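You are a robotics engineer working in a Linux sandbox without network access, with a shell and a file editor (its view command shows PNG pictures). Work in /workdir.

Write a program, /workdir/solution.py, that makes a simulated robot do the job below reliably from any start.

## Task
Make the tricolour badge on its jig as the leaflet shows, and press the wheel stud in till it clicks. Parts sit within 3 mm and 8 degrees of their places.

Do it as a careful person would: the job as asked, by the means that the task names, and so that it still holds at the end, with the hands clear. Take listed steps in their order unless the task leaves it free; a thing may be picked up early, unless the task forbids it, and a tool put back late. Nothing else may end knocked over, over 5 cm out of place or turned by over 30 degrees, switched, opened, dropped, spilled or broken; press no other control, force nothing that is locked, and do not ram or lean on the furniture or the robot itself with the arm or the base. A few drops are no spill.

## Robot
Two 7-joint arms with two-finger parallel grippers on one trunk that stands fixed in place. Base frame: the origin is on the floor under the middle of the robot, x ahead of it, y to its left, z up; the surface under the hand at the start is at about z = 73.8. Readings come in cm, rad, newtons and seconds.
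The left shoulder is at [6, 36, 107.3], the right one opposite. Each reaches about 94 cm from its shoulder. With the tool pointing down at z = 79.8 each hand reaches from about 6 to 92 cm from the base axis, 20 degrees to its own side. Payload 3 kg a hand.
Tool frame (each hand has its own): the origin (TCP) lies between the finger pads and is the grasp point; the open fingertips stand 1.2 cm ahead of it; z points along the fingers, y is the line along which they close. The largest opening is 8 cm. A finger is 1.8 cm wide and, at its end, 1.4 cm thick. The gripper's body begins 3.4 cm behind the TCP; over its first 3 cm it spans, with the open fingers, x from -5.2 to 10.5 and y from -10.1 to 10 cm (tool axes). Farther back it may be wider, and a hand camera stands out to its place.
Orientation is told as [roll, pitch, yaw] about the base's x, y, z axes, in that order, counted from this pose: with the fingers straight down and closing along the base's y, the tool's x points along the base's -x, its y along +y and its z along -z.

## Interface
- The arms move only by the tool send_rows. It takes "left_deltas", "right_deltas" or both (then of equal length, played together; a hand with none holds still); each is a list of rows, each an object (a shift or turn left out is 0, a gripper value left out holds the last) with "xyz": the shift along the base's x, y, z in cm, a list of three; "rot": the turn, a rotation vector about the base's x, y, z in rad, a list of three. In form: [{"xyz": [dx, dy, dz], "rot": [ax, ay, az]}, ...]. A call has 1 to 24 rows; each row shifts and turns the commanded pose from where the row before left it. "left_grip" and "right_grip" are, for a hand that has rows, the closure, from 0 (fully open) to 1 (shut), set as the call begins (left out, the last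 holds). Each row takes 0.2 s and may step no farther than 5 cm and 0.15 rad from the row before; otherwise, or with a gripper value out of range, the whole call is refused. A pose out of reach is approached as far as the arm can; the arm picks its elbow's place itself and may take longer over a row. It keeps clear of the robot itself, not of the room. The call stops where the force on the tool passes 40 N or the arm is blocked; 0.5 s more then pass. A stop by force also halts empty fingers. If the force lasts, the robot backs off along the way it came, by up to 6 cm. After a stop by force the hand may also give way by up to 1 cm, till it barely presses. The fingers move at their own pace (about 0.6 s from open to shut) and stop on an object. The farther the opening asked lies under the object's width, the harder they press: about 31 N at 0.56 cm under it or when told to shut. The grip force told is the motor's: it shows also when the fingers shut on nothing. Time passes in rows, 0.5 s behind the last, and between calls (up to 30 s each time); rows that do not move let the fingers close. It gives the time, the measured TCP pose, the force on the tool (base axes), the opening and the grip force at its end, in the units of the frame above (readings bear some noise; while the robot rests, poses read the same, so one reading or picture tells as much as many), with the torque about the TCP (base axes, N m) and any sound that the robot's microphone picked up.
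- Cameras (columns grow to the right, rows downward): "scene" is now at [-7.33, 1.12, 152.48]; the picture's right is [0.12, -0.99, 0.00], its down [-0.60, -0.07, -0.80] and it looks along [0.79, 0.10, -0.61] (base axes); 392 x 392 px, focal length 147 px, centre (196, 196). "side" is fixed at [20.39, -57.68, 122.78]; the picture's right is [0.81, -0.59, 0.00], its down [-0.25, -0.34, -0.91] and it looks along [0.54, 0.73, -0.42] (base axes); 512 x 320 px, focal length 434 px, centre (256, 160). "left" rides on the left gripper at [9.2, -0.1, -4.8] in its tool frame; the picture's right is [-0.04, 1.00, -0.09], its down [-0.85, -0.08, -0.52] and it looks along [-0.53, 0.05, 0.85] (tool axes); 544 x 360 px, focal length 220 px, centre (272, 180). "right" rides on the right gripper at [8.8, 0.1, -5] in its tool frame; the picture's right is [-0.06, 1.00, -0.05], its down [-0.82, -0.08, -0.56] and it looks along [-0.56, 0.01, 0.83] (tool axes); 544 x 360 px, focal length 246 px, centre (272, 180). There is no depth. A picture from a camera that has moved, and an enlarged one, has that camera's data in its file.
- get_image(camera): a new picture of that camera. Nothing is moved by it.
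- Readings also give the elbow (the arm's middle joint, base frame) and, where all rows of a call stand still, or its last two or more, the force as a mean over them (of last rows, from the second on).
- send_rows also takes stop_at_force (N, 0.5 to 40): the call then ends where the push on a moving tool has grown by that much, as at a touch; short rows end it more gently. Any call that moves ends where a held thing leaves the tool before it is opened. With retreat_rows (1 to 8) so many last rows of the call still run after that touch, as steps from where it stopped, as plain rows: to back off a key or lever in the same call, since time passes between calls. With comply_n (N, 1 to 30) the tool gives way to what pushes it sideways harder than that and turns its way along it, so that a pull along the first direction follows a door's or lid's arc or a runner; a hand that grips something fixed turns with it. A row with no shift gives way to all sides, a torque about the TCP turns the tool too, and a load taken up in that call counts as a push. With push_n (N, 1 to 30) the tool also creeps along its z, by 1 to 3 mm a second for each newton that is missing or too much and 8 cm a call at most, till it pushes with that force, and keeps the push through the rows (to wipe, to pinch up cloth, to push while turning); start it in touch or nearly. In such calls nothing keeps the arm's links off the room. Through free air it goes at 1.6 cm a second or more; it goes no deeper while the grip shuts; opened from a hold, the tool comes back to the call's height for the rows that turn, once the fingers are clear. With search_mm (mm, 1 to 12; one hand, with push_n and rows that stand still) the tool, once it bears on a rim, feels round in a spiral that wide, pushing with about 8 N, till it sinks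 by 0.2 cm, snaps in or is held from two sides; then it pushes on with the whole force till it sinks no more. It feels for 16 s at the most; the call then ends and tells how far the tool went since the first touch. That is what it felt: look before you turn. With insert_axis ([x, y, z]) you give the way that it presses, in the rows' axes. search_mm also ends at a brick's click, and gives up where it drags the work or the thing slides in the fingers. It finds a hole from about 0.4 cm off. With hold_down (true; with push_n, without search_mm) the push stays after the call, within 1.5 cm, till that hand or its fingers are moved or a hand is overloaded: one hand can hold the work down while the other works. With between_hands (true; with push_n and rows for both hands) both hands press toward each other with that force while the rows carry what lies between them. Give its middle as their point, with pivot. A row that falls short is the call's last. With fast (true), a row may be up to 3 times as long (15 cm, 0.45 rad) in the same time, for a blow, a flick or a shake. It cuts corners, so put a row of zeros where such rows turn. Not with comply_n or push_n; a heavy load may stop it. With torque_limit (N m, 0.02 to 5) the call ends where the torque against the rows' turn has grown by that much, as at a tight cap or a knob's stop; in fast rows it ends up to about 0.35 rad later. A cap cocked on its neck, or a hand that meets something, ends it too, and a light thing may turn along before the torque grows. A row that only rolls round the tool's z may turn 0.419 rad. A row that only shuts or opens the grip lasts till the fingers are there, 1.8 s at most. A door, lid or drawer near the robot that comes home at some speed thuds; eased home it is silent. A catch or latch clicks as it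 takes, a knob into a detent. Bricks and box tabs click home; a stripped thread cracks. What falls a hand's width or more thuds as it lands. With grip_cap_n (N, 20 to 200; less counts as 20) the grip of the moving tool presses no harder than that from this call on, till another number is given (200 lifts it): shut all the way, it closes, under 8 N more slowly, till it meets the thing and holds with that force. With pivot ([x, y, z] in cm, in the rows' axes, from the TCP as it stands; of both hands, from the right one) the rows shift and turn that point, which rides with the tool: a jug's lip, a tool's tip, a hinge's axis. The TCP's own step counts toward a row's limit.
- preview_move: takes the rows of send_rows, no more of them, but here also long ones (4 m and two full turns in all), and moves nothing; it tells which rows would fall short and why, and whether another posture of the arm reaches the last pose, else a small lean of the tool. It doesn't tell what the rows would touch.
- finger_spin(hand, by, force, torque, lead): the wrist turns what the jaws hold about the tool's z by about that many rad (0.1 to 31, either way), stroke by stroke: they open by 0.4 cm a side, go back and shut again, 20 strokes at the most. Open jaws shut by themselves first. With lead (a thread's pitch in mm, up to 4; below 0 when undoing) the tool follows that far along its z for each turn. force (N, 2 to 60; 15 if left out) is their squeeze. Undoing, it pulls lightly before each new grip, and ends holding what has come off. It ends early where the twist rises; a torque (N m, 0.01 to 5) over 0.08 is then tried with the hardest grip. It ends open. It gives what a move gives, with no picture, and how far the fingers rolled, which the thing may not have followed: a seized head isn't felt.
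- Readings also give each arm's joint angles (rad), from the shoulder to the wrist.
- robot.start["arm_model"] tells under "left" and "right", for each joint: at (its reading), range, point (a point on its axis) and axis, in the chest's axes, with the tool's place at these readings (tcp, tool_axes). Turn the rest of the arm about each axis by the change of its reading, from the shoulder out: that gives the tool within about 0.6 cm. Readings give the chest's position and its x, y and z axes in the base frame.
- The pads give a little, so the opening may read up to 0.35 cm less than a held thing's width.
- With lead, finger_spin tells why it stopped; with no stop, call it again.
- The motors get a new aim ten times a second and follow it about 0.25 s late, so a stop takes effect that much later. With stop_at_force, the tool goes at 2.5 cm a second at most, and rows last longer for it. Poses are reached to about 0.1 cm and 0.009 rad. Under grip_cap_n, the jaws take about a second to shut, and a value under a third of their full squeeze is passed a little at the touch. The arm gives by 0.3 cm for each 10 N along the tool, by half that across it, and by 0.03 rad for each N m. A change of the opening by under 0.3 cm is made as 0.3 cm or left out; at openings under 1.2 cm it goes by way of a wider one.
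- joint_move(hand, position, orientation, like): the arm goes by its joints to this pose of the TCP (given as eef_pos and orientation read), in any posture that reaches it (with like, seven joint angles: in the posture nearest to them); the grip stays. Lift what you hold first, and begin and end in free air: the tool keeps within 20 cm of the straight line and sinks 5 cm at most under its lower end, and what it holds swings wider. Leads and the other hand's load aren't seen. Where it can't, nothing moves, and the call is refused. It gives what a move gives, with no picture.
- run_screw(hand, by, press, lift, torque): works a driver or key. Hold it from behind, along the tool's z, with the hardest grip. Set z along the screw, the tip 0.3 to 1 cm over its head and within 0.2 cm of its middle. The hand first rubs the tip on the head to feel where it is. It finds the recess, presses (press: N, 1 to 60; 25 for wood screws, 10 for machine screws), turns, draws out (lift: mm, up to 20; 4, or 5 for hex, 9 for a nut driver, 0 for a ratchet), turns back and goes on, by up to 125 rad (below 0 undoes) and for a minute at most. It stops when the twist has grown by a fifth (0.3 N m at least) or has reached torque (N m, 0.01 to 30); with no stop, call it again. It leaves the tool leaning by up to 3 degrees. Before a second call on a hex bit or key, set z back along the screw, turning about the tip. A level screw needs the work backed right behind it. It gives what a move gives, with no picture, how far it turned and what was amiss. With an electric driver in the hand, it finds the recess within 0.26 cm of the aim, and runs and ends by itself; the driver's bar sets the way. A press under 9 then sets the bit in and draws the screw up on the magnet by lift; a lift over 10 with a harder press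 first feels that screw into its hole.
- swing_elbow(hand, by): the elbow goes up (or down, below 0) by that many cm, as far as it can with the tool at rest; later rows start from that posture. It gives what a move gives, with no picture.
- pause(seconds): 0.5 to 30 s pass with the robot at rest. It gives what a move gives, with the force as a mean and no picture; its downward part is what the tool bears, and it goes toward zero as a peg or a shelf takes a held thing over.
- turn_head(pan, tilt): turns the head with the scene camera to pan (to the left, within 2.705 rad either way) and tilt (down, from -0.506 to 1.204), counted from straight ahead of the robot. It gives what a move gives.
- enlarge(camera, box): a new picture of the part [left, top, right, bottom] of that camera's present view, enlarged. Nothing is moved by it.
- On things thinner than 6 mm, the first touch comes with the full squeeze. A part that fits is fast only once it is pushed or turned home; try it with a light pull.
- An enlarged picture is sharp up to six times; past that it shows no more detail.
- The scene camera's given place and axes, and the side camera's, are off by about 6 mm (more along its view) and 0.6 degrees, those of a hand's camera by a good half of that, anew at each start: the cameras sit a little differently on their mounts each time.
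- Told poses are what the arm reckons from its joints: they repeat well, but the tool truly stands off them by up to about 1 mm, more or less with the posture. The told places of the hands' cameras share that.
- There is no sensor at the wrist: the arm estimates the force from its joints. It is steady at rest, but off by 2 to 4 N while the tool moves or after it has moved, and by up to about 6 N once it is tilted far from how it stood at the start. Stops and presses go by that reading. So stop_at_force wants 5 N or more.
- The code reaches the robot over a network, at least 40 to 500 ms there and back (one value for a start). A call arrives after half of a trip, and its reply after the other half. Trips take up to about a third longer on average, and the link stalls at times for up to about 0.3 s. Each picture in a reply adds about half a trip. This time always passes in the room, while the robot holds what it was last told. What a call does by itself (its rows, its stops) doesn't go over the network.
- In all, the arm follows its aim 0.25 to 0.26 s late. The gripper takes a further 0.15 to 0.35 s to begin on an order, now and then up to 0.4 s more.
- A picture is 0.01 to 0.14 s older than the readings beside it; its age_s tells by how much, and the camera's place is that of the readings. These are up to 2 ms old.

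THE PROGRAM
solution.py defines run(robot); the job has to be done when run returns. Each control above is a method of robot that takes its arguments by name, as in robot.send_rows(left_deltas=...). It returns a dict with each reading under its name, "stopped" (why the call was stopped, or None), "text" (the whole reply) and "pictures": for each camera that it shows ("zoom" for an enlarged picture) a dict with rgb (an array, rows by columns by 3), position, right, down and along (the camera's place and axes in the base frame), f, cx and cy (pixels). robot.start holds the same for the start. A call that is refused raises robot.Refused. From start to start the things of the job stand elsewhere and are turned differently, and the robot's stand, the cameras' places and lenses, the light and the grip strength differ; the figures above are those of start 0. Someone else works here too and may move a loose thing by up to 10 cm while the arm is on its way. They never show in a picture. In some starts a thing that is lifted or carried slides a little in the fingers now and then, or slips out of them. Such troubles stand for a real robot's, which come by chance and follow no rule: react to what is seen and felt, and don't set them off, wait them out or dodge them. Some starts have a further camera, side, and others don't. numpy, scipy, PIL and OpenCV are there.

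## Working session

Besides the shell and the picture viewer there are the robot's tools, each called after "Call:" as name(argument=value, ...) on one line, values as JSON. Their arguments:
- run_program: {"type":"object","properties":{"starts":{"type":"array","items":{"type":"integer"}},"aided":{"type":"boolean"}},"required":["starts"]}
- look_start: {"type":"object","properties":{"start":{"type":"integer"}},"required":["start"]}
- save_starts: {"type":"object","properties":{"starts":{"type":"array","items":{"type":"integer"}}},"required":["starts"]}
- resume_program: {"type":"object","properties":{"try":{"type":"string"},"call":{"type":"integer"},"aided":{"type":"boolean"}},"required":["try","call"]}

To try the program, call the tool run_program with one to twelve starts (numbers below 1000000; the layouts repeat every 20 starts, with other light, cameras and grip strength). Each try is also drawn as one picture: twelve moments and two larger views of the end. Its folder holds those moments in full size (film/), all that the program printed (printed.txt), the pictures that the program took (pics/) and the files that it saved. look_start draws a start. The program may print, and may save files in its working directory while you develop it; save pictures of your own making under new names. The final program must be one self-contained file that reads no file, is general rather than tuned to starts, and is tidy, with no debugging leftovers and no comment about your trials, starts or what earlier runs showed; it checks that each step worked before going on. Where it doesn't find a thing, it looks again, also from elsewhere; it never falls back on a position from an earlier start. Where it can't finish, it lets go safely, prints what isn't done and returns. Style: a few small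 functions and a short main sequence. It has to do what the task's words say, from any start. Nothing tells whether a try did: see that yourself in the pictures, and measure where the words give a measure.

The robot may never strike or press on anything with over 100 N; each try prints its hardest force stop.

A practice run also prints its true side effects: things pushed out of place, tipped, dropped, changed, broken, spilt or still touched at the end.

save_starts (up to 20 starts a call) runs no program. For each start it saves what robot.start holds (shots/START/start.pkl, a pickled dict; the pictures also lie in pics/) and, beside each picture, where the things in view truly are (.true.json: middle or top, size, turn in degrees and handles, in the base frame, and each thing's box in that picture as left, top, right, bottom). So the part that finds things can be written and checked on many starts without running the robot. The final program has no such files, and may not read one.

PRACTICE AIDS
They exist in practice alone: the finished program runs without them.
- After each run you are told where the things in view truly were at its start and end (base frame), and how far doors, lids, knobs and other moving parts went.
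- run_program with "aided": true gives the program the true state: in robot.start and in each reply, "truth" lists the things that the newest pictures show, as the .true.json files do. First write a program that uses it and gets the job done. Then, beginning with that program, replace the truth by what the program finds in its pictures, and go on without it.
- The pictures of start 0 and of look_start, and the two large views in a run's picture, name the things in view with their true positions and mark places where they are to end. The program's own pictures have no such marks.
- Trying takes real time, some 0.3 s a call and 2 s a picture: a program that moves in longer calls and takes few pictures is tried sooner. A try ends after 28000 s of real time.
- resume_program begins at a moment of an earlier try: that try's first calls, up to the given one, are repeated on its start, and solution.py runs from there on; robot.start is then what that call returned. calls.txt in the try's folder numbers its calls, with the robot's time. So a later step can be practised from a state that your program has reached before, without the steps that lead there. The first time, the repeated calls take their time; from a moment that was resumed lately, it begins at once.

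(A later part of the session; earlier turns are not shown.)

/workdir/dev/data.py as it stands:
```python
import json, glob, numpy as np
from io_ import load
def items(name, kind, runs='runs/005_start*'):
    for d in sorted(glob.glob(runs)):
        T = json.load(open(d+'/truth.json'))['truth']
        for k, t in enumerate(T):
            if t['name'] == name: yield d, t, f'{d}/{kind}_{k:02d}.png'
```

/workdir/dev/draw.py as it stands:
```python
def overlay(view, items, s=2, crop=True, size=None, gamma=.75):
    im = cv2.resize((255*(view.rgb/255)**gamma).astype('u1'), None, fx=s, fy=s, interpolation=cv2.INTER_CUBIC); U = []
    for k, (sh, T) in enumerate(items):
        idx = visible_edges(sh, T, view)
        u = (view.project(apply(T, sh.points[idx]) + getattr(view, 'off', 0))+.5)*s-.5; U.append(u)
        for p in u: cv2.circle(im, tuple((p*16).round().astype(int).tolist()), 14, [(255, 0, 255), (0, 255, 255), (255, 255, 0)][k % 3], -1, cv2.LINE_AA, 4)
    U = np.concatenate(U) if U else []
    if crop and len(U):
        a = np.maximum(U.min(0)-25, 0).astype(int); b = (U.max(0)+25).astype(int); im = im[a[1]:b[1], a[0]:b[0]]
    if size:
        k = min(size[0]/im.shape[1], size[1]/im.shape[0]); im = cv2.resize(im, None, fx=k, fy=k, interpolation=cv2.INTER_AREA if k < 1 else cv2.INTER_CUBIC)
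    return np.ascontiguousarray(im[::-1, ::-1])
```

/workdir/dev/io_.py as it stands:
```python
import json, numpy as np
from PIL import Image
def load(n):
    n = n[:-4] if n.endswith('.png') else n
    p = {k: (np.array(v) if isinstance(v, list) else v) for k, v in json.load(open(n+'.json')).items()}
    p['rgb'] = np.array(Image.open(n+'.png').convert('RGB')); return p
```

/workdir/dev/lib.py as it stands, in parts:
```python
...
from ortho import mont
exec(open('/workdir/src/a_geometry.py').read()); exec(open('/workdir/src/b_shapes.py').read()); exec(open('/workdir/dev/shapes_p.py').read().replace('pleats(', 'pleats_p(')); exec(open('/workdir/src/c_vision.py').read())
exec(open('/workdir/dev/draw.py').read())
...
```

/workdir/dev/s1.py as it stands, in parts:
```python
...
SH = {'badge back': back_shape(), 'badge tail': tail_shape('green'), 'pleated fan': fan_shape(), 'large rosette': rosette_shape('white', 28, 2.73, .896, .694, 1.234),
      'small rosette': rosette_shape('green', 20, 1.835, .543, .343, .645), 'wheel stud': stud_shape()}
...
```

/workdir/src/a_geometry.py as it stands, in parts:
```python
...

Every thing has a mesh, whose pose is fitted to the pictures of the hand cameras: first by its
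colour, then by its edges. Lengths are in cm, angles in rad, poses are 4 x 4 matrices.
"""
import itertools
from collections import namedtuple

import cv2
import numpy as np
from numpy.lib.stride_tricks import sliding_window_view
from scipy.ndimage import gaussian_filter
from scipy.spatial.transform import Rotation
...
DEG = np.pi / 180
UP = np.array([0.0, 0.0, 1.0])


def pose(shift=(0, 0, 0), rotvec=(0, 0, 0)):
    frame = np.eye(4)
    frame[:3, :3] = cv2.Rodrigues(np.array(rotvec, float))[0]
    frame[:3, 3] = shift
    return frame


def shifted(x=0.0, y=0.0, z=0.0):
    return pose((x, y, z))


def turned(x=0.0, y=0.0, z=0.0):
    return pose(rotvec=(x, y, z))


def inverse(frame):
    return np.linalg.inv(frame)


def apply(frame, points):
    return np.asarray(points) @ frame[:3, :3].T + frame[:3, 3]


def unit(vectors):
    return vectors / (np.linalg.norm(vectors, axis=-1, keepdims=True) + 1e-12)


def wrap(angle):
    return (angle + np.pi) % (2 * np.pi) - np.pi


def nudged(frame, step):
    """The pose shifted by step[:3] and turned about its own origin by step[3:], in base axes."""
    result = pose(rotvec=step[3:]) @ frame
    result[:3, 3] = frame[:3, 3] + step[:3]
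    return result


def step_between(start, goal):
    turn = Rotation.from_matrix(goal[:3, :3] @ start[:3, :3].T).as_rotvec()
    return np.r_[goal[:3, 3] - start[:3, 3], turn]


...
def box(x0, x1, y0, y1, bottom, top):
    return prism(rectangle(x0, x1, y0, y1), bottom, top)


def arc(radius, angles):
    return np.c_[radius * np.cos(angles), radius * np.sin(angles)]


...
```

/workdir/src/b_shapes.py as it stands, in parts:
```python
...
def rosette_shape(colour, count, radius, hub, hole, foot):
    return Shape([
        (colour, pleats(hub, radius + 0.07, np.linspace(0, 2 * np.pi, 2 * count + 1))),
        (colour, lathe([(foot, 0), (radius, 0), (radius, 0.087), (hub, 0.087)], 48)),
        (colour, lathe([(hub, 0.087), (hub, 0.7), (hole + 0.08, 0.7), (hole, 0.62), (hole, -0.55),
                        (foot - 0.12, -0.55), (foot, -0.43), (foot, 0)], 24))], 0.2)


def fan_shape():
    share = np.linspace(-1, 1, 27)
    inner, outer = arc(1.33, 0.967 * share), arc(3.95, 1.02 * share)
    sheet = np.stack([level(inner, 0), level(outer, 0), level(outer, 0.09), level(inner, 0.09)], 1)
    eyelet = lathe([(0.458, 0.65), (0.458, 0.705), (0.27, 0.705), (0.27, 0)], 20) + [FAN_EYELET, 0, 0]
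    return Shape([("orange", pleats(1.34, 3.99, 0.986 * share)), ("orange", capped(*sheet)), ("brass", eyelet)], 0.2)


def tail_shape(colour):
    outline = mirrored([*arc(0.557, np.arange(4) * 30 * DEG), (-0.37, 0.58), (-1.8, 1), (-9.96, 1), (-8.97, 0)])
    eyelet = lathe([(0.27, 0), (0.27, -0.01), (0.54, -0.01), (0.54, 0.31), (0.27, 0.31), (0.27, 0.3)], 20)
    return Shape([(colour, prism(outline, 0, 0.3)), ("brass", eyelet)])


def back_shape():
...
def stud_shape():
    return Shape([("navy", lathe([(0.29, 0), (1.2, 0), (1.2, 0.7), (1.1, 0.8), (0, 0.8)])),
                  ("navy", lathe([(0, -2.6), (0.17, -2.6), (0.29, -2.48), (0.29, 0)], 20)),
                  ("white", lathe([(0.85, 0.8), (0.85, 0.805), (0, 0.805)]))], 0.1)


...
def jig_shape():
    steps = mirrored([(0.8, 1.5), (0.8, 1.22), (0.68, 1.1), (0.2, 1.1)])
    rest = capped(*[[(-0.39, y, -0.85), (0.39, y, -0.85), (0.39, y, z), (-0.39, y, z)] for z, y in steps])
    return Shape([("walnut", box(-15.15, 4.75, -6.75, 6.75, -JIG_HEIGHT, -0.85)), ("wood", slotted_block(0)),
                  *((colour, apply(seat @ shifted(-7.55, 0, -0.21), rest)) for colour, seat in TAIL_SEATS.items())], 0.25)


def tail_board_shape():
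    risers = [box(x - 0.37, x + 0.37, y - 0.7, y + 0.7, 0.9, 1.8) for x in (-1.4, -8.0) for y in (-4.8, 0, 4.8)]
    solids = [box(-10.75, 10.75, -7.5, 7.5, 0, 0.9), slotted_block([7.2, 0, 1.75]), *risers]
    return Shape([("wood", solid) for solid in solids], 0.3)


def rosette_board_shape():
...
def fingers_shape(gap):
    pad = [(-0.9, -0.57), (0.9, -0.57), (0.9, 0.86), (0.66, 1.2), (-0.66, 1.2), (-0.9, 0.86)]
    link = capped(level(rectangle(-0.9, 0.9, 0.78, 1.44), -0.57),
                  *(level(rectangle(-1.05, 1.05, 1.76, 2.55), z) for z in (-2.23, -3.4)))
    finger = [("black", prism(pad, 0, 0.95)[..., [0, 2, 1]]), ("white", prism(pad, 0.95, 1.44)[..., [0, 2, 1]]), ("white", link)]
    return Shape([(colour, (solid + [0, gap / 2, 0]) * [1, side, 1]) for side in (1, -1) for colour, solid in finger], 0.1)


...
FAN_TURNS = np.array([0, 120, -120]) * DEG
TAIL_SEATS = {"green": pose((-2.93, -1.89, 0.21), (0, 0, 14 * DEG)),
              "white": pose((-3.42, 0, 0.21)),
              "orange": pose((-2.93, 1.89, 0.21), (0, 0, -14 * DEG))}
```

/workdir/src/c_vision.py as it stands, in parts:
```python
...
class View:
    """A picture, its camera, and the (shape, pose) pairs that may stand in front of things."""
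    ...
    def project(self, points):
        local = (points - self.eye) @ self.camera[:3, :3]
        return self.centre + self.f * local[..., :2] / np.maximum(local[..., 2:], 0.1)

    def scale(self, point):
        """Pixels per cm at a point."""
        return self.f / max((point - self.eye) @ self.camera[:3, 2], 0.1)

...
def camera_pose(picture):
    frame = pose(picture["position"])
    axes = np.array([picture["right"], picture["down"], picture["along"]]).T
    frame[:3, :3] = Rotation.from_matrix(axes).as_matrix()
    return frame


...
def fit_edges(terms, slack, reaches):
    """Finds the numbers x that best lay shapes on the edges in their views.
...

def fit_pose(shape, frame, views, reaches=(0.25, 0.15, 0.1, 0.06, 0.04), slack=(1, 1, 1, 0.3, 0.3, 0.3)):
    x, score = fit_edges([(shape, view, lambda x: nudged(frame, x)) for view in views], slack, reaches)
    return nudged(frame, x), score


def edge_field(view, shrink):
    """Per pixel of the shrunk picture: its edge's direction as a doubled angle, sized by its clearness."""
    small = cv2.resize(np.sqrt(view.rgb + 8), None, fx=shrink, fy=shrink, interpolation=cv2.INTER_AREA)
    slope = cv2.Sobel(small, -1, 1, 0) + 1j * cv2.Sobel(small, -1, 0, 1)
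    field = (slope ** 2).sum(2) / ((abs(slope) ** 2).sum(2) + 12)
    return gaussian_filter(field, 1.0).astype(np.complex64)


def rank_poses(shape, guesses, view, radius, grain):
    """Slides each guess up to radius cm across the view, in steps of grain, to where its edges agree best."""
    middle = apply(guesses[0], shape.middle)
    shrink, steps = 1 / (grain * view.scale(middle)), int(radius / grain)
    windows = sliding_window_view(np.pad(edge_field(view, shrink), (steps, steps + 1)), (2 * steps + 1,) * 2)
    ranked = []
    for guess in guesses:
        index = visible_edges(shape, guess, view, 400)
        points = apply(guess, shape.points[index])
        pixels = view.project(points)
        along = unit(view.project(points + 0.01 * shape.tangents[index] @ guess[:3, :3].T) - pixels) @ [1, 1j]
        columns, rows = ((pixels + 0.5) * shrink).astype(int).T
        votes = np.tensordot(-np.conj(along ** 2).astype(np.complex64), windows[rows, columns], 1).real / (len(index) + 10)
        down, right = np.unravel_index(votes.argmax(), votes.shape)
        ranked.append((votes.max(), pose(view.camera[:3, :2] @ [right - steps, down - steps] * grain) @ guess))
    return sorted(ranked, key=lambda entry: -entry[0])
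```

View /tmp/a.png

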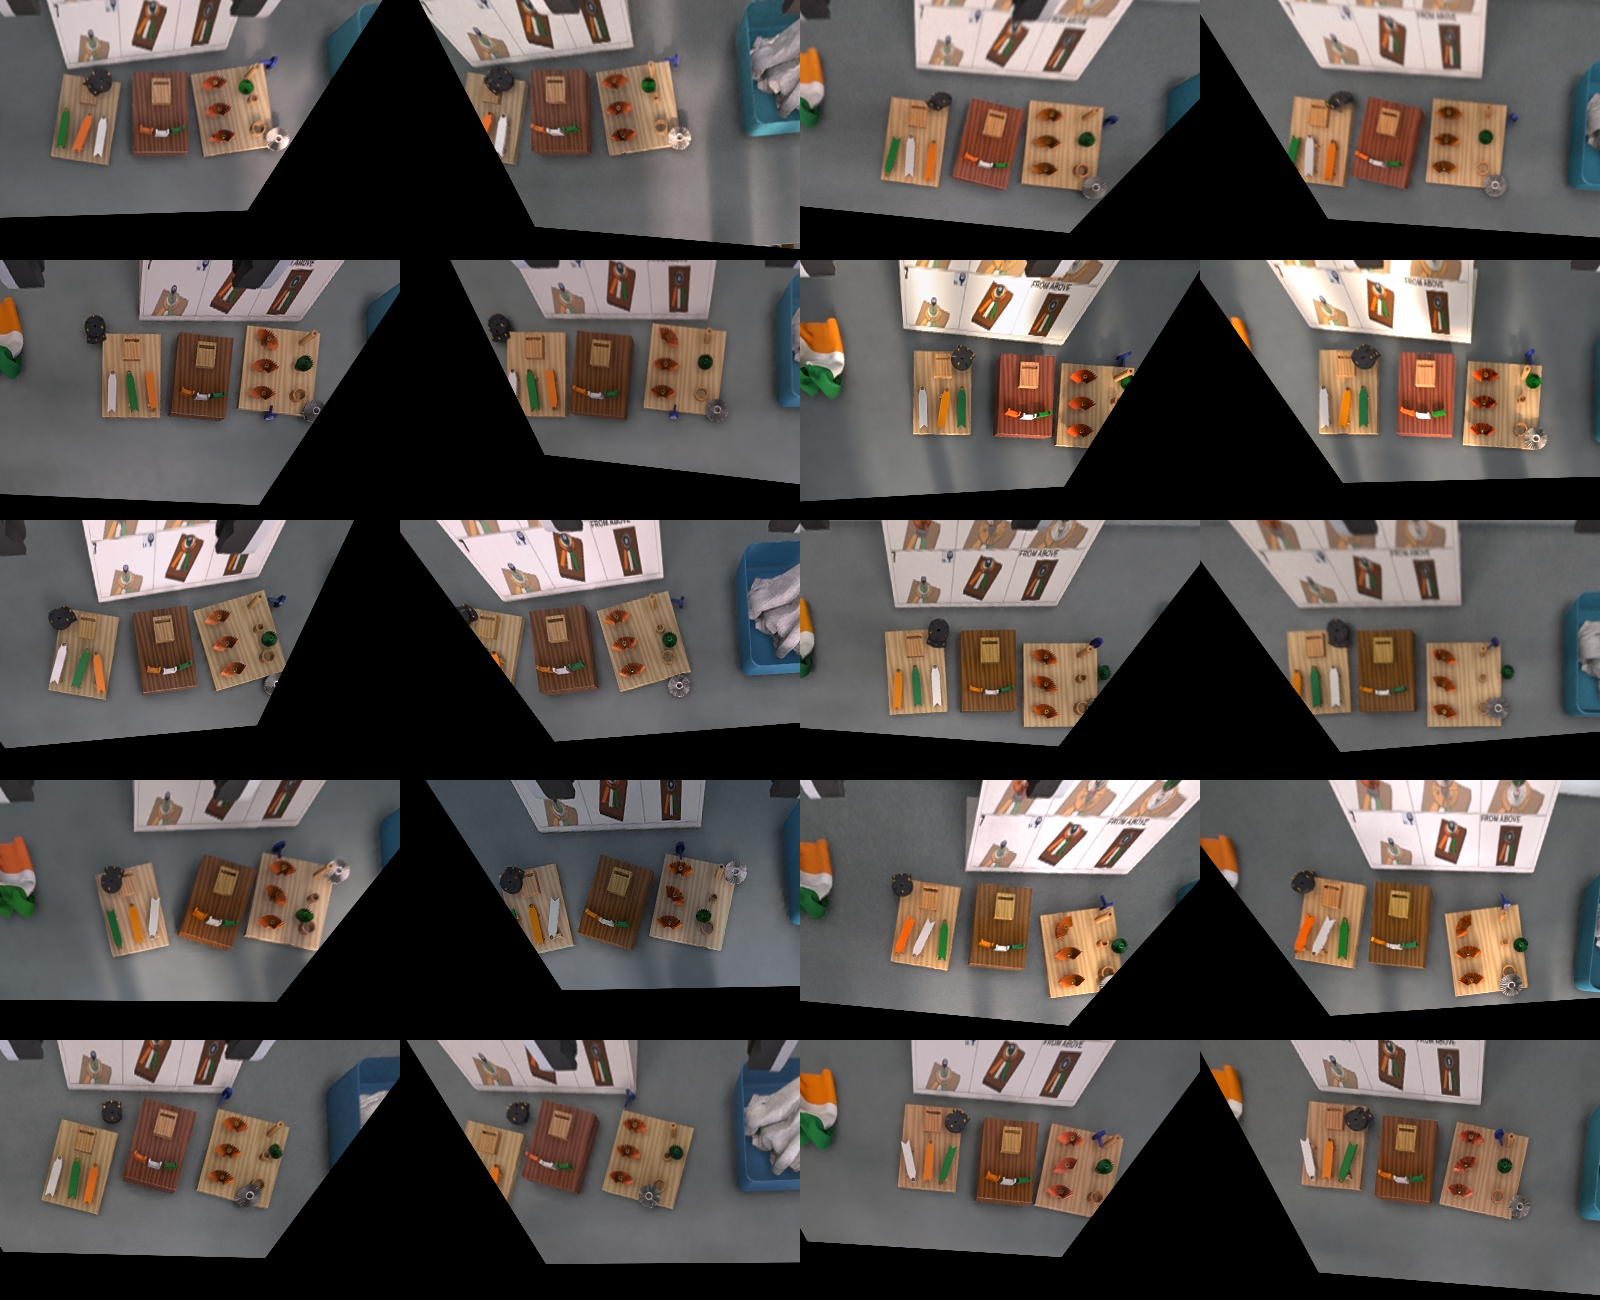

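```bash
cd /workdir && cat >> src/c_vision.py <<'EOF'
def best_pose(shape, guesses, view, radius, depth, slack=FREE):
    """The best fit, and its score, from guesses that may be off by radius across and by depth along the view."""
    grain = shape.radius / 45
    ray = unit(apply(guesses[0], shape.middle) - view.eye)
    fits = []
    for guess in rank_poses(shape, guesses, view, radius, grain)[:24]:
        deeper = [pose(k * ray) @ guess for k in depth * np.array([0, -1, -2 / 3, -1 / 3, 1 / 3, 2 / 3, 1])]
        start = rank_poses(shape, deeper, view, 5 * grain, grain)[0]
        fits.append(fit_pose(shape, start, view, np.geomspace(3 * grain, 0.04, 6), slack))
    return max((fit_pose(shape, frame, view, slack=slack) for frame, _ in sorted(fits, key=score_of)[-3:]), key=score_of)


def score_of(fit):
    return fit[1]


def likeness(rgb, look):
    """How much each pixel has that look, from 0 to 1; rgb is counted in multiples of the table's colour."""
    def ramp(value, low, high):
        return np.clip((value - low) / (high - low), 0, 1)

    r, g, b = np.moveaxis(rgb + 0.02, 2, 0)
    grey = ramp((rgb.min(2) + 0.02) / (rgb.max(2) + 0.02), 0.66, 0.8)
    ripple = abs(np.log(g) - gaussian_filter(np.log(g), 1.5))
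    ripple = ramp(gaussian_filter(np.minimum(ripple, 0.12), 1.5), 0.015, 0.07)
    return {"green": ramp(g / np.maximum(r, b), 1.2, 1.6),
            "navy": ramp(b / np.maximum(r, g), 1.15, 1.55),
            "teal": ramp(b / r, 1.3, 1.8),
            "orange": ramp(r / g, 1.45, 1.75) * ramp(r, 0.8, 1.6),
            "walnut": ramp(r / g, 1.35, 1.55) * ramp(g, 1.2, 0.8),
            "wood": ramp(r / b, 1.2, 1.45) * ramp(r / g, 1.65, 1.45),
            "white": grey * ramp(g, 1.0, 1.7),
            "black": grey * ramp(g, 0.9, 0.4),
            "white pleats": grey * ripple * ramp(g, 0.4, 0.7),
            "orange pleats": ramp(r / g, 1.5, 2.0) * ripple}[look]


def paint(canvas, triangles, values):
    """Fills triangles, given in pixels, so that the highest value stays on top."""
    for k in np.argsort(values):
        cv2.fillConvexPoly(canvas, np.clip(16 * triangles[k], -1e6, 1e6).astype(np.int32), float(values[k]), shift=4)
    return canvas


def from_above(view, z):
    """Lays the view on the height z: the places, their colours against the table's, and which are in sight."""
    places = np.dstack(np.meshgrid(np.arange(25, 105, MAP_CELL), np.arange(-75, 75, MAP_CELL), z))
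    pixels = view.project(places).astype(np.float32)
    sight = np.ones(view.rgb.shape[:2], np.float32)
    for shape, frame in view.blockers:
        paint(sight, view.project(apply(frame, shape.triangles)), np.zeros(len(shape.triangles)))
    rgb = cv2.remap(view.rgb, pixels, None, cv2.INTER_LINEAR, borderMode=cv2.BORDER_REPLICATE)
    sight = cv2.remap(cv2.erode(sight, np.ones((5, 5))), pixels, None, cv2.INTER_NEAREST)
    bare = (sight > 0) & (rgb.min(2) > 0.66 * rgb.max(2))
    wooden = gaussian_filter((rgb[..., 0] > 1.5 * rgb[..., 2]) * sight, 3 / MAP_CELL) > 0.1
    table = rgb[bare & wooden] if (bare & wooden).sum() > 500 else rgb[sight > 0]
    return places, rgb / (np.percentile(table, 45, axis=0) + 1), sight


def propose(thing, view, table):
    """Rough poses, the likeliest first, where a patch has the thing's look and outline."""
    places, rgb, sight = from_above(view, table + thing.level)
    like, scores = likeness(rgb, thing.look) * sight, []
    half = int((thing.shape.radius + 1.5) / MAP_CELL)
    for attitude in thing.outlines:
        corners = apply(attitude, thing.shape.triangles)[..., :2] / MAP_CELL + half
        inside = paint(np.zeros((2 * half + 1,) * 2, np.float32), corners, np.ones(len(corners)))
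        around = cv2.dilate(inside, np.ones((9, 9))) - inside
        scores.append(cv2.filter2D(like, -1, inside / inside.sum() - around / around.sum()))
    best = np.max(scores, 0)
    peaks = np.argwhere((best == maximum_filter(best, half)) & (best > 0.12))
    return [(best[i,j], pose(places[i, j]) @ thing.outlines[np.argmax([score[i, j] for score in scores])])
            for i, j in sorted(peaks, key=lambda peak: -best[tuple(peak)])]


EOF
python - <<'EOF'
s = open('/workdir/src/c_vision.py').read()
a = s.index("def fit_pose"); b = s.index("def edge_field")
s = s[:a] + '''def fit_pose(shape, frame, view, reaches=(0.2, 0.15, 0.1, 0.06, 0.04, 0.04), slack=FREE):
    x, score = fit_edges([(shape, view, lambda x: nudged(frame, x))], slack, reaches)
    return nudged(frame, x), score


''' + s[b:]
s = s.replace("    return sorted(ranked, key=lambda entry: -entry[0])", "    return [frame for _, frame in sorted(ranked, key=lambda entry: -entry[0])]")
s = s.replace("pictures\n\n\nclass View", "pictures\n\nMAP_CELL = 0.25\nFREE = (1, 1, 1, 0.3, 0.3, 0.3)\nLEVEL = (1, 1, 1, 0.002, 0.002, 0.3)\nUNTURNED = (1, 1, 1, 0.005, 0.005, 0.005)\n\n\nclass View")
open('/workdir/src/c_vision.py','w').write(s)
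s = open('/workdir/src/a_geometry.py').read()
s = s.replace("import gaussian_filter", "import gaussian_filter, maximum_filter")
open('/workdir/src/a_geometry.py','w').write(s)
EOF
cat > dev/s5.py <<'EOF'
src = open('/workdir/dev/s1.py').read().split("if __name__")[0]; exec(src)
import json, glob, pickle
from types import SimpleNamespace as NS
out = pickle.load(open('dev/s2.pkl', 'rb'))
Y = lambda a: [turned(z=x*DEG) for x in a]
def th(shape, look, outl, level=2.0): return NS(shape=shape, look=look, level=level, outlines=[o @ pose(-shape.middle) for o in outl])
tail = SH['badge tail']
TH = [('badge jig', 'lr', th(jig_shape(), 'walnut', Y(range(0, 180, 10)), 2.15)), ('tail board', 'l', th(tail_board_shape(), 'wood', Y(range(0, 180, 10)), .9)), ('rosette board', 'r', th(rosette_board_shape(), 'wood', Y(range(0, 180, 10)), 1.4)),
  ('badge back', 'lr', th(SH['badge back'], 'black', Y(range(0, 360, 30)))), *[('badge tail', 'l', th(tail, c, Y(range(0, 180, 10)))) for c in ('green', 'white', 'orange')],
  ('pleated fan', 'lr', th(SH['pleated fan'], 'orange pleats', Y(range(0, 360, 20)))), ('large rosette', 'r', th(SH['large rosette'], 'white pleats', Y([0]))), ('small rosette', 'r', th(SH['small rosette'], 'green', Y([0]))),
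  ('wheel stud', 'lr', th(SH['wheel stud'], 'navy', [y @ turned(y=np.pi/2) for y in Y(range(0, 360, 45))]))]
for name, hs, T in TH:
  for h in ('left', 'right'):
    if h[0] not in hs: continue
    print(name, T.look, h)
    for d in sorted(glob.glob('runs/005*')):
        J = json.load(open(d+'/truth.json')); cam = pose(J['cam'][h][0], Rotation.from_matrix(J['cam'][h][1]).as_rotvec()); J = J['truth']
        z = [t for t in J if t['name'] == 'badge jig'][0]['foot_top_z'][0]
        p = load(f'{d}/wide_{h}'); v = View(p, out[d, h], [(fingers_shape(8), camera_pose(p) @ inverse(cam))])
        C = np.array([t['centre'] for t in J if t['name'] == name]); s = ''
        for sc, P in propose(T, v, z)[:4 if 'fan' in name else 3]:
            c = apply(P, T.shape.middle); e = np.linalg.norm((C-c)[:, :2], axis=1).min()
            s += f' {sc:.2f}*{e:.1f}' if e < 3 else f' {sc:.2f}({c[0]:.0f},{c[1]:.0f})'
        print('  ', d[-2:], s, end=' |' if d[-1] not in '49' else '\n')
EOF
time python dev/s5.py
```

```text
badge jig walnut left
   20  0.60*0.7 0.21(80,62) 0.16(73,-8) |   21  0.67*0.4 |   22  0.66*0.2 0.26(84,52) 0.18(96,73) |   23  0.57*0.4 0.26(80,49) 0.20(87,-5) |   24  0.62*0.1 0.20(77,64) 0.15(69,-10)
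   25  0.65*0.3 0.21(74,57) 0.19(58,-15) |   26  0.63*0.5 0.31(79,51) |   27  0.51*0.4 0.28(78,49) 0.20(90,66) |   28  0.62*0.2 0.26(82,62) 0.23(95,5) |   29  0.62*0.6 0.14(86,48) 0.12(92,-5)
badge jig walnut right
   20  0.42*0.4 |   21  0.60*0.2 |   22  0.64*0.3 0.24(92,-12) 0.24(93,-12) |   23  0.67*0.3 0.19(88,-2) |   24  0.52*0.4 0.18(90,0) 0.18(91,0)
   25  0.60*0.4 0.13(103,30) 0.13(103,30) |   26  0.63*0.2 0.29(96,-10) 0.29(96,-10) |   27  0.61*0.4 0.18(82,40) 0.18(82,40) |   28  0.55*0.7 0.16(72,-11) |   29  0.63*0.1 0.15(93,-5) 0.15(93,-5)
tail board wood left
   20  0.61*0.5 0.60(74,-12) 0.58(72,10) |   21  0.71*0.4 0.57(64,-19) 0.42(81,75) |   22  0.77*0.2 0.55(72,-24) 0.47(80,74) |   23  0.69*0.4 0.52(64,-22) 0.51(105,4) |   24  0.73*0.3 0.61(71,-14) 0.61(68,8)
   25  0.66*0.4 0.60(62,2) 0.60(63,2) |   26  0.64*0.3 0.53(70,-26) 0.44(92,73) |   27  0.73*0.2 0.59(64,-1) 0.56(57,-19) |   28  0.64*0.3 0.53(74,-13) 0.20(78,9) |   29  0.59*0.5 0.54(71,-22) 0.45(92,65)
rosette board wood right
   20  0.73*0.6 0.47(74,13) 0.32(71,30) |   21  0.72*0.2 0.59(65,20) 0.26(102,-14) |   22  0.71*0.1 0.59(72,14) 0.17(97,2) |   23  0.69*0.3 0.55(67,12) 0.55(67,12) |   24  0.75*0.7 0.43(68,10) 0.36(74,20)
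   25  0.80*0.4 0.55(62,22) 0.50(62,6) |   26  0.61*0.2 0.46(67,18) 0.31(71,-8) |   27  0.74*0.3 0.60(65,19) 0.36(64,-1) |   28  0.69*0.6 0.38(68,28) 0.17(74,9) |   29  0.74*0.5 0.54(74,17) 0.20(99,-16)
badge back black left
   20  0.55*0.1 0.24(91,75) 0.20(86,75) |   21  0.38*1.2 0.18(72,44) 0.15(51,-22) |   22  0.74*0.8 0.25(62,-28) 0.19(65,8) |   23  0.37*0.8 0.27(78,-7) 0.25(65,4) |   24  0.68*0.7 0.19(68,53) 0.18(105,33)
   25  0.71*0.2 0.23(65,46) 0.16(98,32) |   26  0.65*0.2 0.21(67,5) 0.20(67,62) |   27  0.52*0.8 0.38(98,8) 0.20(70,42) |   28  0.59*2.1 0.25(60,-12) 0.17(70,-32) |   29  0.44*1.1 0.13(76,42) 0.13(64,6)
badge back black right
   20  0.53*0.4 0.19(66,0) 0.18(70,1) |   21  0.40*1.0 0.17(67,-6) 0.16(64,-41) |   22  0.66*1.4 0.22(67,-9) 0.22(62,-29) |   23  0.50*0.7 0.28(100,-22) 0.28(78,-10) |   24  0.36*2.5 0.17(70,-44) 0.16(66,-34)
   25  0.60*0.7 0.19(66,-5) 0.17(68,-40) |   26  0.67*0.3 0.27(68,-12) 0.27(72,-57) |   27  0.54*0.2 0.22(76,-2) 0.21(67,-44) |   28  0.58(81,20) 0.17(60,-12) 0.13(68,-34) |   29  0.53*1.0 0.24(62,-57) 0.19(70,-10)
badge tail green left
   20  0.75*0.8 0.53(70,64) 0.45(70,57) |   21  0.69*0.1 0.56(73,55) 0.44(74,50) |   22  0.75*0.1 0.52(75,55) 0.44(75,48) |   23  0.74*0.5 0.74*0.4 0.53(70,50) |   24  0.76*0.8 0.38(68,64) 0.33(68,57)
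   25  0.66*0.3 0.45(64,58) 0.39(66,52) |   26  0.69*0.7 0.52(69,51) 0.43(72,46) |   27  0.72*0.3 0.54(70,53) 0.45(71,48) |   28  0.75*0.5 0.54(71,63) 0.45(71,58) |   29  0.71*0.3 0.71*0.2 0.71*0.3
badge tail white left
   20  0.76*0.5 0.64(78,69) 0.54(76,58) |   21  0.82*0.3 0.63(82,59) 0.55(81,-16) |   22  0.83*0.3 0.69(84,59) 0.57(102,-36) |   23  0.76*0.2 0.65(79,53) 0.56(80,-12) |   24  0.78*0.6 0.64(76,70) 0.63(94,-18)
   25  0.82*0.4 0.69(73,62) 0.52(94,-22) |   26  0.72*0.1 0.65(78,56) 0.55(75,46) |   27  0.80*0.1 0.64(79,56) 0.59(105,33) |   28  0.78*0.1 0.54(84,-43) 0.51(76,59) |   29  0.80*0.5 0.62(88,55) 0.59(82,45)
badge tail orange left
   20  0.82*0.7 0.55(82,56) 0.53(73,69) |   21  0.80*0.7 0.62(77,60) 0.54(84,46) |   22  0.80(78,60) 0.76*0.2 0.54(86,47) |   23  0.75(75,55) 0.60*0.5 0.52(82,41) |   24  0.79*0.2 0.42(91,5) 0.40(78,63)
   25  0.64*0.1 0.41(68,62) 0.36(78,59) |   26  0.72(74,57) 0.71*0.4 0.57(82,44) |   27  0.87*0.3 0.77(75,58) 0.55(81,44) |   28  0.81*0.7 0.57(83,57) 0.48(84,68) |   29  0.77*0.7 0.75(82,57) 0.59(88,42)
pleated fan orange pleats left
   20  0.66*0.3 0.59*0.5 0.56*0.4 0.46(81,63) |   21  0.61*0.5 0.53*0.6 0.50*0.5 0.46(84,54) |   22  0.71*0.3 0.69*0.3 0.68*0.3 0.56(86,54) |   23  0.84*0.5 0.83*0.8 0.80*0.8 0.60(81,48) |   24  0.67*0.3 0.66*0.2 0.61*0.2 0.36(78,64)
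   25  0.75*0.0 0.74*0.3 0.70*0.2 0.34(76,56) |   26  0.73*0.5 0.62*0.3 0.62*0.9 0.58(80,51) |   27  0.67*0.1 0.63*0.1 0.61*0.3 0.38(81,51) |   28  0.70*0.2 0.69*0.1 0.67*0.1 0.53(82,64) |   29  0.71*0.2 0.65*0.4 0.62*0.5 0.54(89,50)
pleated fan orange pleats right
   20  0.69*0.3 0.64*0.4 0.59*0.2 0.25(67,15) |   21  0.63*0.2 0.62*0.1 0.51*0.2 0.39(61,8) |   22  0.75*0.4 0.74*0.3 0.72*0.4 0.52(94,-3) |   23  0.86*0.0 0.83*0.3 0.81*0.1 0.49(89,7) |   24  0.72*0.3 0.69*0.2 0.67*0.5 0.35(91,10)
   25  0.70*0.3 0.68*0.2 0.65*0.2 0.27(86,10) |   26  0.77*0.3 0.75*0.1 0.74*0.3 0.50(97,-1) |   27  0.79*0.1 0.77*0.3 0.73*0.3 0.35(85,-11) |   28  0.71*0.2 0.69*0.1 0.68*0.6 0.29(69,17) |   29  0.79*0.2 0.76*0.2 0.74*0.1 0.32(66,4)
large rosette white pleats right
   20  0.52*0.6 0.43(90,31) 0.36(100,29) |   21  0.60*0.3 0.38(89,17) 0.37(94,4) |   22  0.55*0.2 0.41(92,10) 0.40(100,-20) |   23  0.67*0.4 0.40(68,-56) 0.37(94,-8) |   24  0.67*0.7 0.47(105,52) 0.44(100,-5)
   25  0.61*0.1 0.41(83,23) 0.35(64,-48) |   26  0.62*0.3 0.46(105,-18) 0.44(86,-54) |   27  0.74*0.1 0.53(68,-52) 0.43(60,-52) |   28  0.71*0.5 0.54(102,3) 0.47(105,42) |   29  0.70*0.7 0.51(105,28) 0.43(93,17)
small rosette green right
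   20  0.70*0.2 0.35(68,7) 0.17(93,14) |   21  0.56*0.2 0.56*0.4 0.56*0.2 |   22  0.64*0.5 0.48(65,16) 0.46(70,17) |   23  0.79*0.2 0.45(61,9) 0.44(65,9) |   24  0.73*0.4 0.29(63,6) 0.18(90,6)
   25  0.57*0.6 0.57*0.4 0.57*1.0 |   26  0.71*0.0 0.71*0.3 0.34(64,-6) |   27  0.70*0.1 0.48(62,14) 0.47(58,14) |   28  0.58*0.4 0.31(69,9) |   29  0.66*0.2 0.47(72,12) 0.47(67,14)
wheel stud navy left
   20  0.73*0.8 |   21  0.68*1.1 |   22  0.68*1.0 0.16(94,-51) |   23  0.77*1.7 |   24  0.55*0.5
   25  0.63*1.8 |   26  0.66*1.1 0.27(97,-59) 0.20(92,-55) |   27  0.58*0.1 |   28  0.69*1.1 0.26(95,-52) 0.23(90,-47) |   29  0.61*0.2
wheel stud navy right
   20  0.76*0.5 |   21  0.70*0.6 |   22  0.55*0.3 0.21(96,-70) 0.20(65,-47) |   23  0.66*0.6 |   24  0.64*0.9 0.26(94,-60) 0.24(65,-48)
   25  0.52*0.1 0.14(79,-67) |   26  0.69*0.1 0.27(74,-53) 0.27(68,-61) |   27  0.55*0.8 |   28  0.65*1.6 0.35(94,-59) 0.30(92,-36) |   29  0.60*0.4 0.12(57,-48)
real	0m31.735s
user	0m30.833s
sys	0m0.847s
```

```bash
cd /workdir && python - <<'EOF'
exec(open('dev/lib.py').read())
import pickle
DOWN = turned(y=np.pi); M = []
for k in range(20):
    st = pickle.load(open(f'shots/{k}/start.pkl','rb'))
    for h in ('left','right'):
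        T = pose(st[h+'_eef_pos'], Rotation.from_euler('xyz', st[h+'_orientation']).as_rotvec()) @ DOWN
        m = inverse(T) @ camera_pose(st['pictures'][h]); M.append([*m[:3,3], *m[:3,2], st['pictures'][h]['f'], *st[h+'_eef_pos'], *st[h+'_orientation'], st[h+'_finger_gap'], st['chest position'][2]])
np.set_printoptions(suppress=True, linewidth=200)
print(np.min(M,0).round(2), np.max(M,0).round(2), sep='\n')
print(st['arm_model']['left']['range'][6], st['arm_model']['left']['point'][0])
EOF
ls runs/005_start20/pics | head; grep -n "preview\|reach\|fall short" runs/004_start2/printed.txt | cut -c1-600; grep -n "down" runs/004_start2/printed.txt | cut -c1-400; head -20 runs/004_start2/calls.txt
```

```text
[  8.38  -0.65  -5.37  -0.63  -0.07   0.78 207.5   45.89 -36.72  98.5    0.    -0.    -0.     7.99 107.28]
[  9.73   0.67  -4.68  -0.49   0.07   0.87 261.3   66.9   33.13 108.4    0.     0.     0.     8.02 107.32]
[-3.64774, 2.07694] [6.0, 36.0, 0.0]
000_left.json
000_left.png
000_right.json
000_right.png
000_scene.json
000_scene.png
000_side.json
000_side.png
004_zoom.json
004_zoom.png
39:{'stopped': None, 'text': 'right hand would fall short: row 1 (row 1: the arm is stretched; short by 5.3 cm and 0.0 rad; no clear posture reaches the last pose from here)', 'right hand would fall short': 'row 1 (row 1: the arm is stretched; short by 5.3 cm and 0.0 rad; no clear posture reaches the last pose from here)', 'truth': [{'name': 'badge back', 'centre': [83.3, 26.1, 75.0], 'size': [5.4, 6.7, 1.9], 'yaw': -84.0, 'tilt': 5, 'foot_top_z': [73.8, 76.1]}, {'name': 'badge tail', 'centre': [67.1, 11.9, 75.8], 'size': [2.0, 10.5, 0.3], 'yaw': 97.0, 'tilt': 0, 'foot_top_z': [75.7, 76.0]}, {
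40:{'stopped': None, 'text': 'every row is in reach', 'every row is in reach': '', 'truth': [{'name': 'badge back', 'centre': [83.3, 26.1, 75.0], 'size': [5.4, 6.7, 1.9], 'yaw': -84.0, 'tilt': 5, 'foot_top_z': [73.8, 76.1]}, {'name': 'badge tail', 'centre': [67.1, 11.9, 75.8], 'size': [2.0, 10.5, 0.3], 'yaw': 97.0, 'tilt': 0, 'foot_top_z': [75.7, 76.0]}, {'name': 'badge tail', 'centre': [67.0, 21.8, 75.8], 'size': [2.0, 10.5, 0.3], 'yaw': -92.0, 'tilt': 0, 'foot_top_z': [75.7, 76.0]}, {'name': 'badge tail', 'centre': [67.0, 16.8, 75.8], 'size': [2.0, 10.5, 0.3], 'yaw': -81.0, 'tilt': 0, 'foot_
58:fan down t 135.3 [66.54, -15.84, 76.89] [0.002, -0.003, 1.47] F [0.0, 0.0, -0.5] gap 2.92 19.3 None
65:large down t 176.5 [62.25, -29.27, 76.45] [-0.002, 0.002, 0.007] F [-0.5, 0.5, 3.3] gap 5.41 18.8 None
73:small down t 216.3 [73.91, -26.25, 77.42] [0.003, 0.002, -0.002] F [-0.3, 0.5, -0.2] gap 3.64 19.4 stopped in row 2 (right hand): the force on the tool changed by as much as was asked; the commanded pose now lies on the row's line, as far along as the tool got
80:tail down t 259.1 [66.96, 16.81, 76.6] [0.004, 0.0, 0.159] F [0.4, -0.9, -0.1] gap 1.9 20.5 None
87:back down t 300.8 [84.07, 26.27, 75.82] [-0.005, 0.0, 0.107] F [0.5, -0.5, 0.3] gap 5.3 19.4 None
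1 1.6 s send_rows
2 4.7 s send_rows
3 5.0 s enlarge
4 7.6 s send_rows
5 7.8 s enlarge
6 9.7 s send_rows
7 9.9 s enlarge
8 12.1 s send_rows
9 12.3 s enlarge
10 14.4 s send_rows
11 14.6 s enlarge
12 17.1 s send_rows
13 17.3 s enlarge
14 19.5 s send_rows
15 19.7 s enlarge
16 23.1 s send_rows
17 23.3 s enlarge
18 26.9 s send_rows
19 27.1 s enlarge
20 29.2 s send_rows
```

```bash
cd /workdir && cat >> src/b_shapes.py <<'EOF'
# A grip is the tool's pose in the part's frame, the width between the pads, and how little it is liked.
Grip = namedtuple("Grip", "frame width cost")


def pinches(point, heading, width, leans=(0,), cost=0.0, depth=1.2):
    """Grips with the pads, depth cm ahead of the TCP, on a point: from above or leaning, and either way round."""
    return [Grip(pose(point, (0, 0, (heading + half) * DEG)) @ DOWN @ turned(y=lean * DEG) @ shifted(z=-depth),
                 width, cost + (abs(lean) - abs(leans[0])) / 20) for lean in leans for half in (0, 180)]


def headings(step, start=0, end=360):
    return [turned(z=a * DEG) for a in np.arange(start, end, step)]


def tilts(*angles):
    """No tilt, and each of these angles in every direction."""
    rings = [arc(a * DEG, np.arange(0, 360, 60 / k) * DEG) for k, a in enumerate(angles, 1)]
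    return [np.eye(4)] + [turned(x, y) for ring in rings for x, y in ring]


class Thing:
    """Something to be found. It lies with one of its turns and leans, its middle about level cm over the table."""

    def __init__(self, name, shape, look, turns, leans=(np.eye(4),), level=2.0, slack=LEVEL):
        self.name, self.shape, self.look, self.level, self.slack = name, shape, look, level, slack
        self.attitudes = [lean @ turn for lean in leans for turn in turns]
        self.outlines = turns[::1 + (len(turns) - 1) // 24]
        self.pose = None

    def middle(self):
        return apply(self.pose, self.shape.middle)


class Part(Thing):
    """A part of the badge. It belongs on any one of its seats, which are poses in its support's frame.

    It is let go at release, counted from the seat; entry cm above that, it touches nothing yet.
    """

    def __init__(self, *thing, support, seats, grips, release=shifted(z=0.08), entry=0.85):
        super().__init__(*thing, slack=FREE)
        self.support, self.seats, self.grips, self.release, self.entry = support, seats, grips, release, entry


def back_part(jig):
    rim = [grip for z in (0.05, 0.3) for heading in (0, -12, 12)
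           for grip in pinches((0, 0, z), heading, 5.36, (0, -15, 15), 2 * z + abs(heading) / 20)]
    pins = [grip for a in FAN_TURNS for grip in pinches((*arc(-1.07, a)[0], 0.85), a / DEG, 4.0, cost=2.5)]
    return Part("back", back_shape(), "black", headings(10), tilts(11, 22),
                support=jig, seats=[np.eye(4)], grips=rim + pins)


def tail_part(colour, back):
    grips = [grip for x in (-5.7, -4.6) for z in (-0.05, 0.08) for grip in pinches((x, 0, z), 0, 2.0, cost=x + 6 + 4 * z)]
    return Part(colour + " tail", tail_shape(colour), colour, headings(3), support=back, seats=[TAIL_SEATS[colour]],
                grips=grips, release=pose((0, 0, 0.08), (0, 5 * DEG, 0)))


def fan_part(back):
    grips = [grip for z in (0.12, 0.3) for a in (0, -15, 15)
             for grip in pinches((*arc(2.46, a * DEG)[0], z), 90 + a, 2.96, cost=2 * z + abs(a) / 15)]
    return Part("fan", fan_shape(), "orange pleats", headings(3), tilts(14), support=back,
                seats=[pose((0, 0, 0.69), (0, 0, a)) for a in FAN_TURNS], grips=grips)


def rosette_part(name, shape, look, pleat_count, width, support, height):
    grips = [grip for z in (0.15, 0.35) for heading in range(0, 180, 15)
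             for grip in pinches((0, 0, z), heading, width, (0, -10, 10, -20, 20), 2 * z)]
    pitch = 360 / pleat_count
    return Part(name, shape, look, headings(pitch / 4, 0, pitch), tilts(8, 16, 24, 32), support=support,
                seats=[shifted(z=height) @ turn for turn in headings(pitch)], grips=grips)


def stud_part(rosette):
    """The stud is round, so its frame is always rolled to have y level; its grips close along y or along the shank."""
    across = [grip for depth in (0.6, 0.95)
              for grip in pinches((0, 0, 0.4), 0, 2.4, (0, -20, -30, -40, -45, -50, -55, -70, -90, -110, 70, 90, 110), depth, depth)]
    lengthwise = [grip._replace(frame=turned(y=-90 * DEG) @ grip.frame)
                  for grip in pinches((-0.9, 0, 0), 90, 3.4, (0, -20, 20), 6.0, 0.6)]
    return Part("wheel stud", stud_shape(), "navy", [turn @ turned(y=a * DEG) for a in (90, 70) for turn in headings(7.5)],
                support=rosette, seats=[shifted(z=0.7) @ turn for turn in headings(10)], grips=across + lengthwise,
                release=shifted(z=1.4), entry=1.6)


def badge_parts(jig):
    """The parts in the leaflet's order."""
    back = back_part(jig)
    large = rosette_part("large rosette", rosette_shape("white", 28, 2.73, 0.896, 0.694, 1.234), "white pleats",
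                         28, 5.5, back, 1.39)
    small = rosette_part("small rosette", rosette_shape("green", 20, 1.835, 0.543, 0.343, 0.645), "green",
                         20, 3.7, large, 0.7)
    return [back, *(tail_part(colour, back) for colour in TAIL_SEATS), *(fan_part(back) for _ in FAN_TURNS),
            large, small, stud_part(small)]


EOF
python - <<'EOF'
s = open('/workdir/src/c_vision.py').read()
s = s.replace("FREE = (1, 1, 1, 0.3, 0.3, 0.3)\nLEVEL = (1, 1, 1, 0.002, 0.002, 0.3)\nUNTURNED = (1, 1, 1, 0.005, 0.005, 0.005)\n", "")
a = s.index("def propose")
s = s[:a] + '''def propose(thing, view, table):
    """Rough poses, the likeliest first, where a patch has the thing's look and outline."""
    places, rgb, sight = from_above(view, table + thing.level)
    like, scores = likeness(rgb, thing.look) * sight, []
    half = int((thing.shape.radius + 1.5) / MAP_CELL)
    outlines = [turn @ pose(-thing.shape.middle) for turn in thing.outlines]
    for outline in outlines:
        corners = apply(outline, thing.shape.triangles)[..., :2] / MAP_CELL + half
        inside = paint(np.zeros((2 * half + 1,) * 2, np.float32), corners, np.ones(len(corners)))
        around = cv2.dilate(inside, np.ones((9, 9))) - inside
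        scores.append(cv2.filter2D(like, -1, inside / inside.sum() - around / around.sum(), borderType=cv2.BORDER_CONSTANT))
    best, which = np.max(scores, 0), np.argmax(scores, 0)
    while best.max() > 0.2:
        column, row = cv2.minMaxLoc(best)[3]
        yield pose(places[row, column]) @ outlines[which[row, column]], best[row, column]
        cv2.circle(best, (column, row), half - 3, 0, -1)


'''
open('/workdir/src/c_vision.py','w').write(s)
s = open('/workdir/src/a_geometry.py').read()
s = s.replace("UP = np.array([0.0, 0.0, 1.0])\n", '''UP = np.array([0.0, 0.0, 1.0])
DOWN = np.diag([-1.0, 1.0, -1.0, 1.0])

# How far a fit may shift a pose along x, y, z and turn it about them.
FREE = (1, 1, 1, 0.3, 0.3, 0.3)
LEVEL = (1, 1, 1, 0.002, 0.002, 0.3)
UNTURNED = (1, 1, 1, 0.003, 0.003, 0.003)
''')
open('/workdir/src/a_geometry.py','w').write(s)
EOF
cat > src/d_arm.py <<'EOF'
# ---------------------------------------------------------------- room to move


class Setback(Exception):
    """A step didn't work; it may be tried again."""


class Relief:
    """The height of the table and of what stands on it, from (shape, pose) pairs."""
    CORNER, CELL, SIZE = np.array([15.0, -80.0]), 0.1, np.array([1100, 1600])

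    def __init__(self, table, standing):
        triangles = np.concatenate([apply(frame, shape.triangles) for shape, frame in standing])
        self.heights = paint(np.full(self.SIZE[::-1], table, np.float32),
                             (triangles[..., :2] - self.CORNER) / self.CELL, triangles[..., 2].max(1))

    def clearance(self, frame, points):
        """How far the points, given in that frame, stay above it."""
        points = apply(frame, points)
        columns, rows = np.clip(np.rint((points[:, :2] - self.CORNER) / self.CELL).astype(int), 0, self.SIZE - 1).T
        return (points[:, 2] - self.heights[rows, columns]).min()


def lattice(step, *spans):
    """Points on the faces of a box."""
    points = np.stack(np.meshgrid(*(np.linspace(a, b, 2 + int((b - a) / step)) for a, b in spans)), -1).reshape(-1, 3)
    return points[(points[:, :, None] == np.array(spans)).any((1, 2))]


HAND_BODY = np.concatenate([lattice(0.9, *spans) for spans in (
    ((-1.8, 1.8), (-10.3, 10.3), (-5, -3.2)), ((-2.6, 2.6), (-10.5, 10.5), (-7, -5)),
    ((-3.4, 3.4), (-10.5, 10.5), (-10, -7)), ((-5.4, -2.5), (-2.3, 2.3), (-9, -3.6)),
    ((3.4, 8), (-0.8, 0.8), (-9, -6)), ((8, 10.9), (-2.2, 2.2), (-7, -4.1)),
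    ((8, 12.8), (-2.2, 2.2), (-9, -6)), ((-5.5, 5.5), (-5.5, 5.5), (-26, -10.5)))])


@lru_cache(None)
def hand_points(gap, margin=0.0):
    """Points on the hand in the tool frame, with a margin round the fingers."""
    finger = np.concatenate([lattice(0.25, (-x - margin, x + margin), (y0, y1 + margin), z) for x, y0, y1, z in (
        (0.66, 0, 1.44, (1.1, 1.2)), (0.9, 0, 1.44, (-0.6, 0.9)), (1.0, 0.8, 1.9, (-1.6, -1.0)), (1.05, 1.3, 2.55, (-3, -1.9)))])
    finger[:, 1] += gap / 2
    return np.concatenate([finger, finger * [1, -1, 1], HAND_BODY])


# ---------------------------------------------------------------- arms


class Arm:
    """One arm with its gripper and its camera."""

    def __init__(self, robot, name):
        self.robot, self.name, self.reading = robot, name, robot.start
        model = robot.start["arm_model"][name]
        self.shoulder = np.add(robot.start["chest position"], model["point"][0])
        self.mid_roll = np.mean(model["range"][6])
        self.home = pose((44, 1.1 * self.shoulder[1], self.shoulder[2])) @ DOWN
        self.lens = robot.start["pictures"][name]
        self.mount = inverse(self.tool) @ camera_pose(self.lens)
        self.correction = np.eye(4)

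    @property
    def tool(self):
        turn = Rotation.from_euler("xyz", self.reading[self.name + "_orientation"])
        return pose(self.reading[self.name + "_eef_pos"], turn.as_rotvec()) @ DOWN

    @property
    def gap(self):
        return self.reading[self.name + "_finger_gap"]

    def easy_yaw(self, frame):
        return np.arctan2(*(frame[:2, 3] - self.shoulder[:2])[::-1]) - self.mid_roll

    def coordinates(self, frame):
        """A tool pose as position, lean and yaw, the yaw counted within the wrist's range."""
        x, y, z = frame[:3, 2]
        lean = unit(np.array([y, -x, 0])) * np.arctan2(np.hypot(x, y), -z)
        upright = turned(*-lean) @ frame @ DOWN
        yaw = self.easy_yaw(frame) + wrap(np.arctan2(upright[1, 0], upright[0, 0]) - self.easy_yaw(frame))
        return np.r_[frame[:3, 3], lean[:2], yaw]

    def strain(self, frame):
        """How awkward a tool pose is; infinite where it is out of reach."""
        to_wrist = frame[:3, 3] - 20.7 * frame[:3, 2] - self.shoulder
        along = to_wrist @ frame[:3, 2]
        stretch = np.hypot(along, np.sqrt(to_wrist @ to_wrist - along ** 2) - 8.8)
        roll = abs(self.coordinates(frame)[5] - self.easy_yaw(frame))
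        return max(stretch - 67, 0) / 4 + (roll / 2.7) ** 4 if stretch < 71.3 and roll < 2.8 else np.inf

    def path(self, start, goal, shift, turn):
        """Poses from start to goal, at most shift cm and turn rad apart."""
        a, b = self.coordinates(start), self.coordinates(goal)
        count = 1 + int(max(np.linalg.norm((b - a)[:3]) / shift, (np.linalg.norm((b - a)[3:5]) + abs(b - a)[5]) / turn))
        return [pose(c[:3], (*c[3:5], 0)) @ turned(z=c[5]) @ DOWN for c in np.linspace(a, b, count + 1)]

    def rows(self, goals, shift, turn):
        """Rows through the goals, with a row at rest at each corner."""
        poses = [p for start, goal in zip([self.tool, *goals], goals) for p in self.path(start, goal, shift, turn)]
        steps = [step_between(a, b) for a, b in zip(poses, poses[1:])]
        return [{"xyz": step[:3].tolist(), "rot": step[3:].tolist()} for step in steps]

    def reaches(self, *goals):
        try:
            reply = self.robot.preview_move(**{self.name + "_deltas": self.rows(goals, 60, 1.4)})
        except self.robot.Refused:
            return False
        return "fall short" not in reply["text"]

    def send(self, rows, **options):
        self.reading = self.robot.send_rows(**{self.name + "_deltas": rows}, **options)
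        return self.reading["stopped"]

    def move(self, *goals, shift=3.0):
        rows = self.rows(goals, shift, 0.14)
        for first in range(0, len(rows), 24):
            if self.send(rows[first:first + 24]):
                raise Setback(self.reading["stopped"])

    def feel(self, goal, shift, force=8):
        """Moves slowly to the goal, or till the tool meets that force; tells whether it got there."""
        return not self.send(self.rows([goal], shift, 0.14)[:24], stop_at_force=force)

    def set_gap(self, gap):
        self.send([{}], grip_cap_n=20, **{self.name + "_grip": float(np.clip(1 - gap / 8, 0, 1))})

    def look(self, points, margin, blockers=()):
        """A view enlarged to the points and margin cm round them."""
        whole = View(self.lens, inverse(camera_pose(self.lens)) @ self.tool @ self.mount @ self.correction)
        pixels = np.clip(whole.project(points), 0, whole.size)
        share = (np.ptp(pixels, axis=0) + 2 * margin * whole.scale(points.mean(0))) / whole.size
        size = whole.size * np.clip(share.max(), 1 / 6, 1)
        corner = np.clip((pixels.min(0) + pixels.max(0) - size) / 2, 0, whole.size - size)
        reply = self.robot.enlarge(camera=self.name, box=[int(round(v)) for v in (*corner, *(corner + size))])
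        return View(reply["pictures"]["zoom"], self.correction, [(fingers_shape(self.gap), self.tool), *blockers])

    def calibrate(self):
        """Finds where the camera really sits, from how it sees the open fingers."""
        self.set_gap(8)
        fingers = fingers_shape(self.gap)
        for yaw in (0, 0.5, -0.5):
            self.move(self.home @ turned(z=yaw), shift=4.5)
            view = self.look(apply(self.tool, fingers.vertices[fingers.vertices[:, 2] > -1]), 1.5)
            view.blockers = []
            seen, score = best_pose(fingers, [self.tool @ shifted(0.5 * k, 0, -0.3 * k) for k in range(-4, 5)], view, 1.5, 0.3, UNTURNED)
            if score > 0.38:
                self.correction = inverse(view.camera) @ self.tool @ inverse(seen) @ view.camera
                return
        raise Setback(f"the {self.name} camera doesn't show its fingers")


EOF
```

```text
(no output)
```

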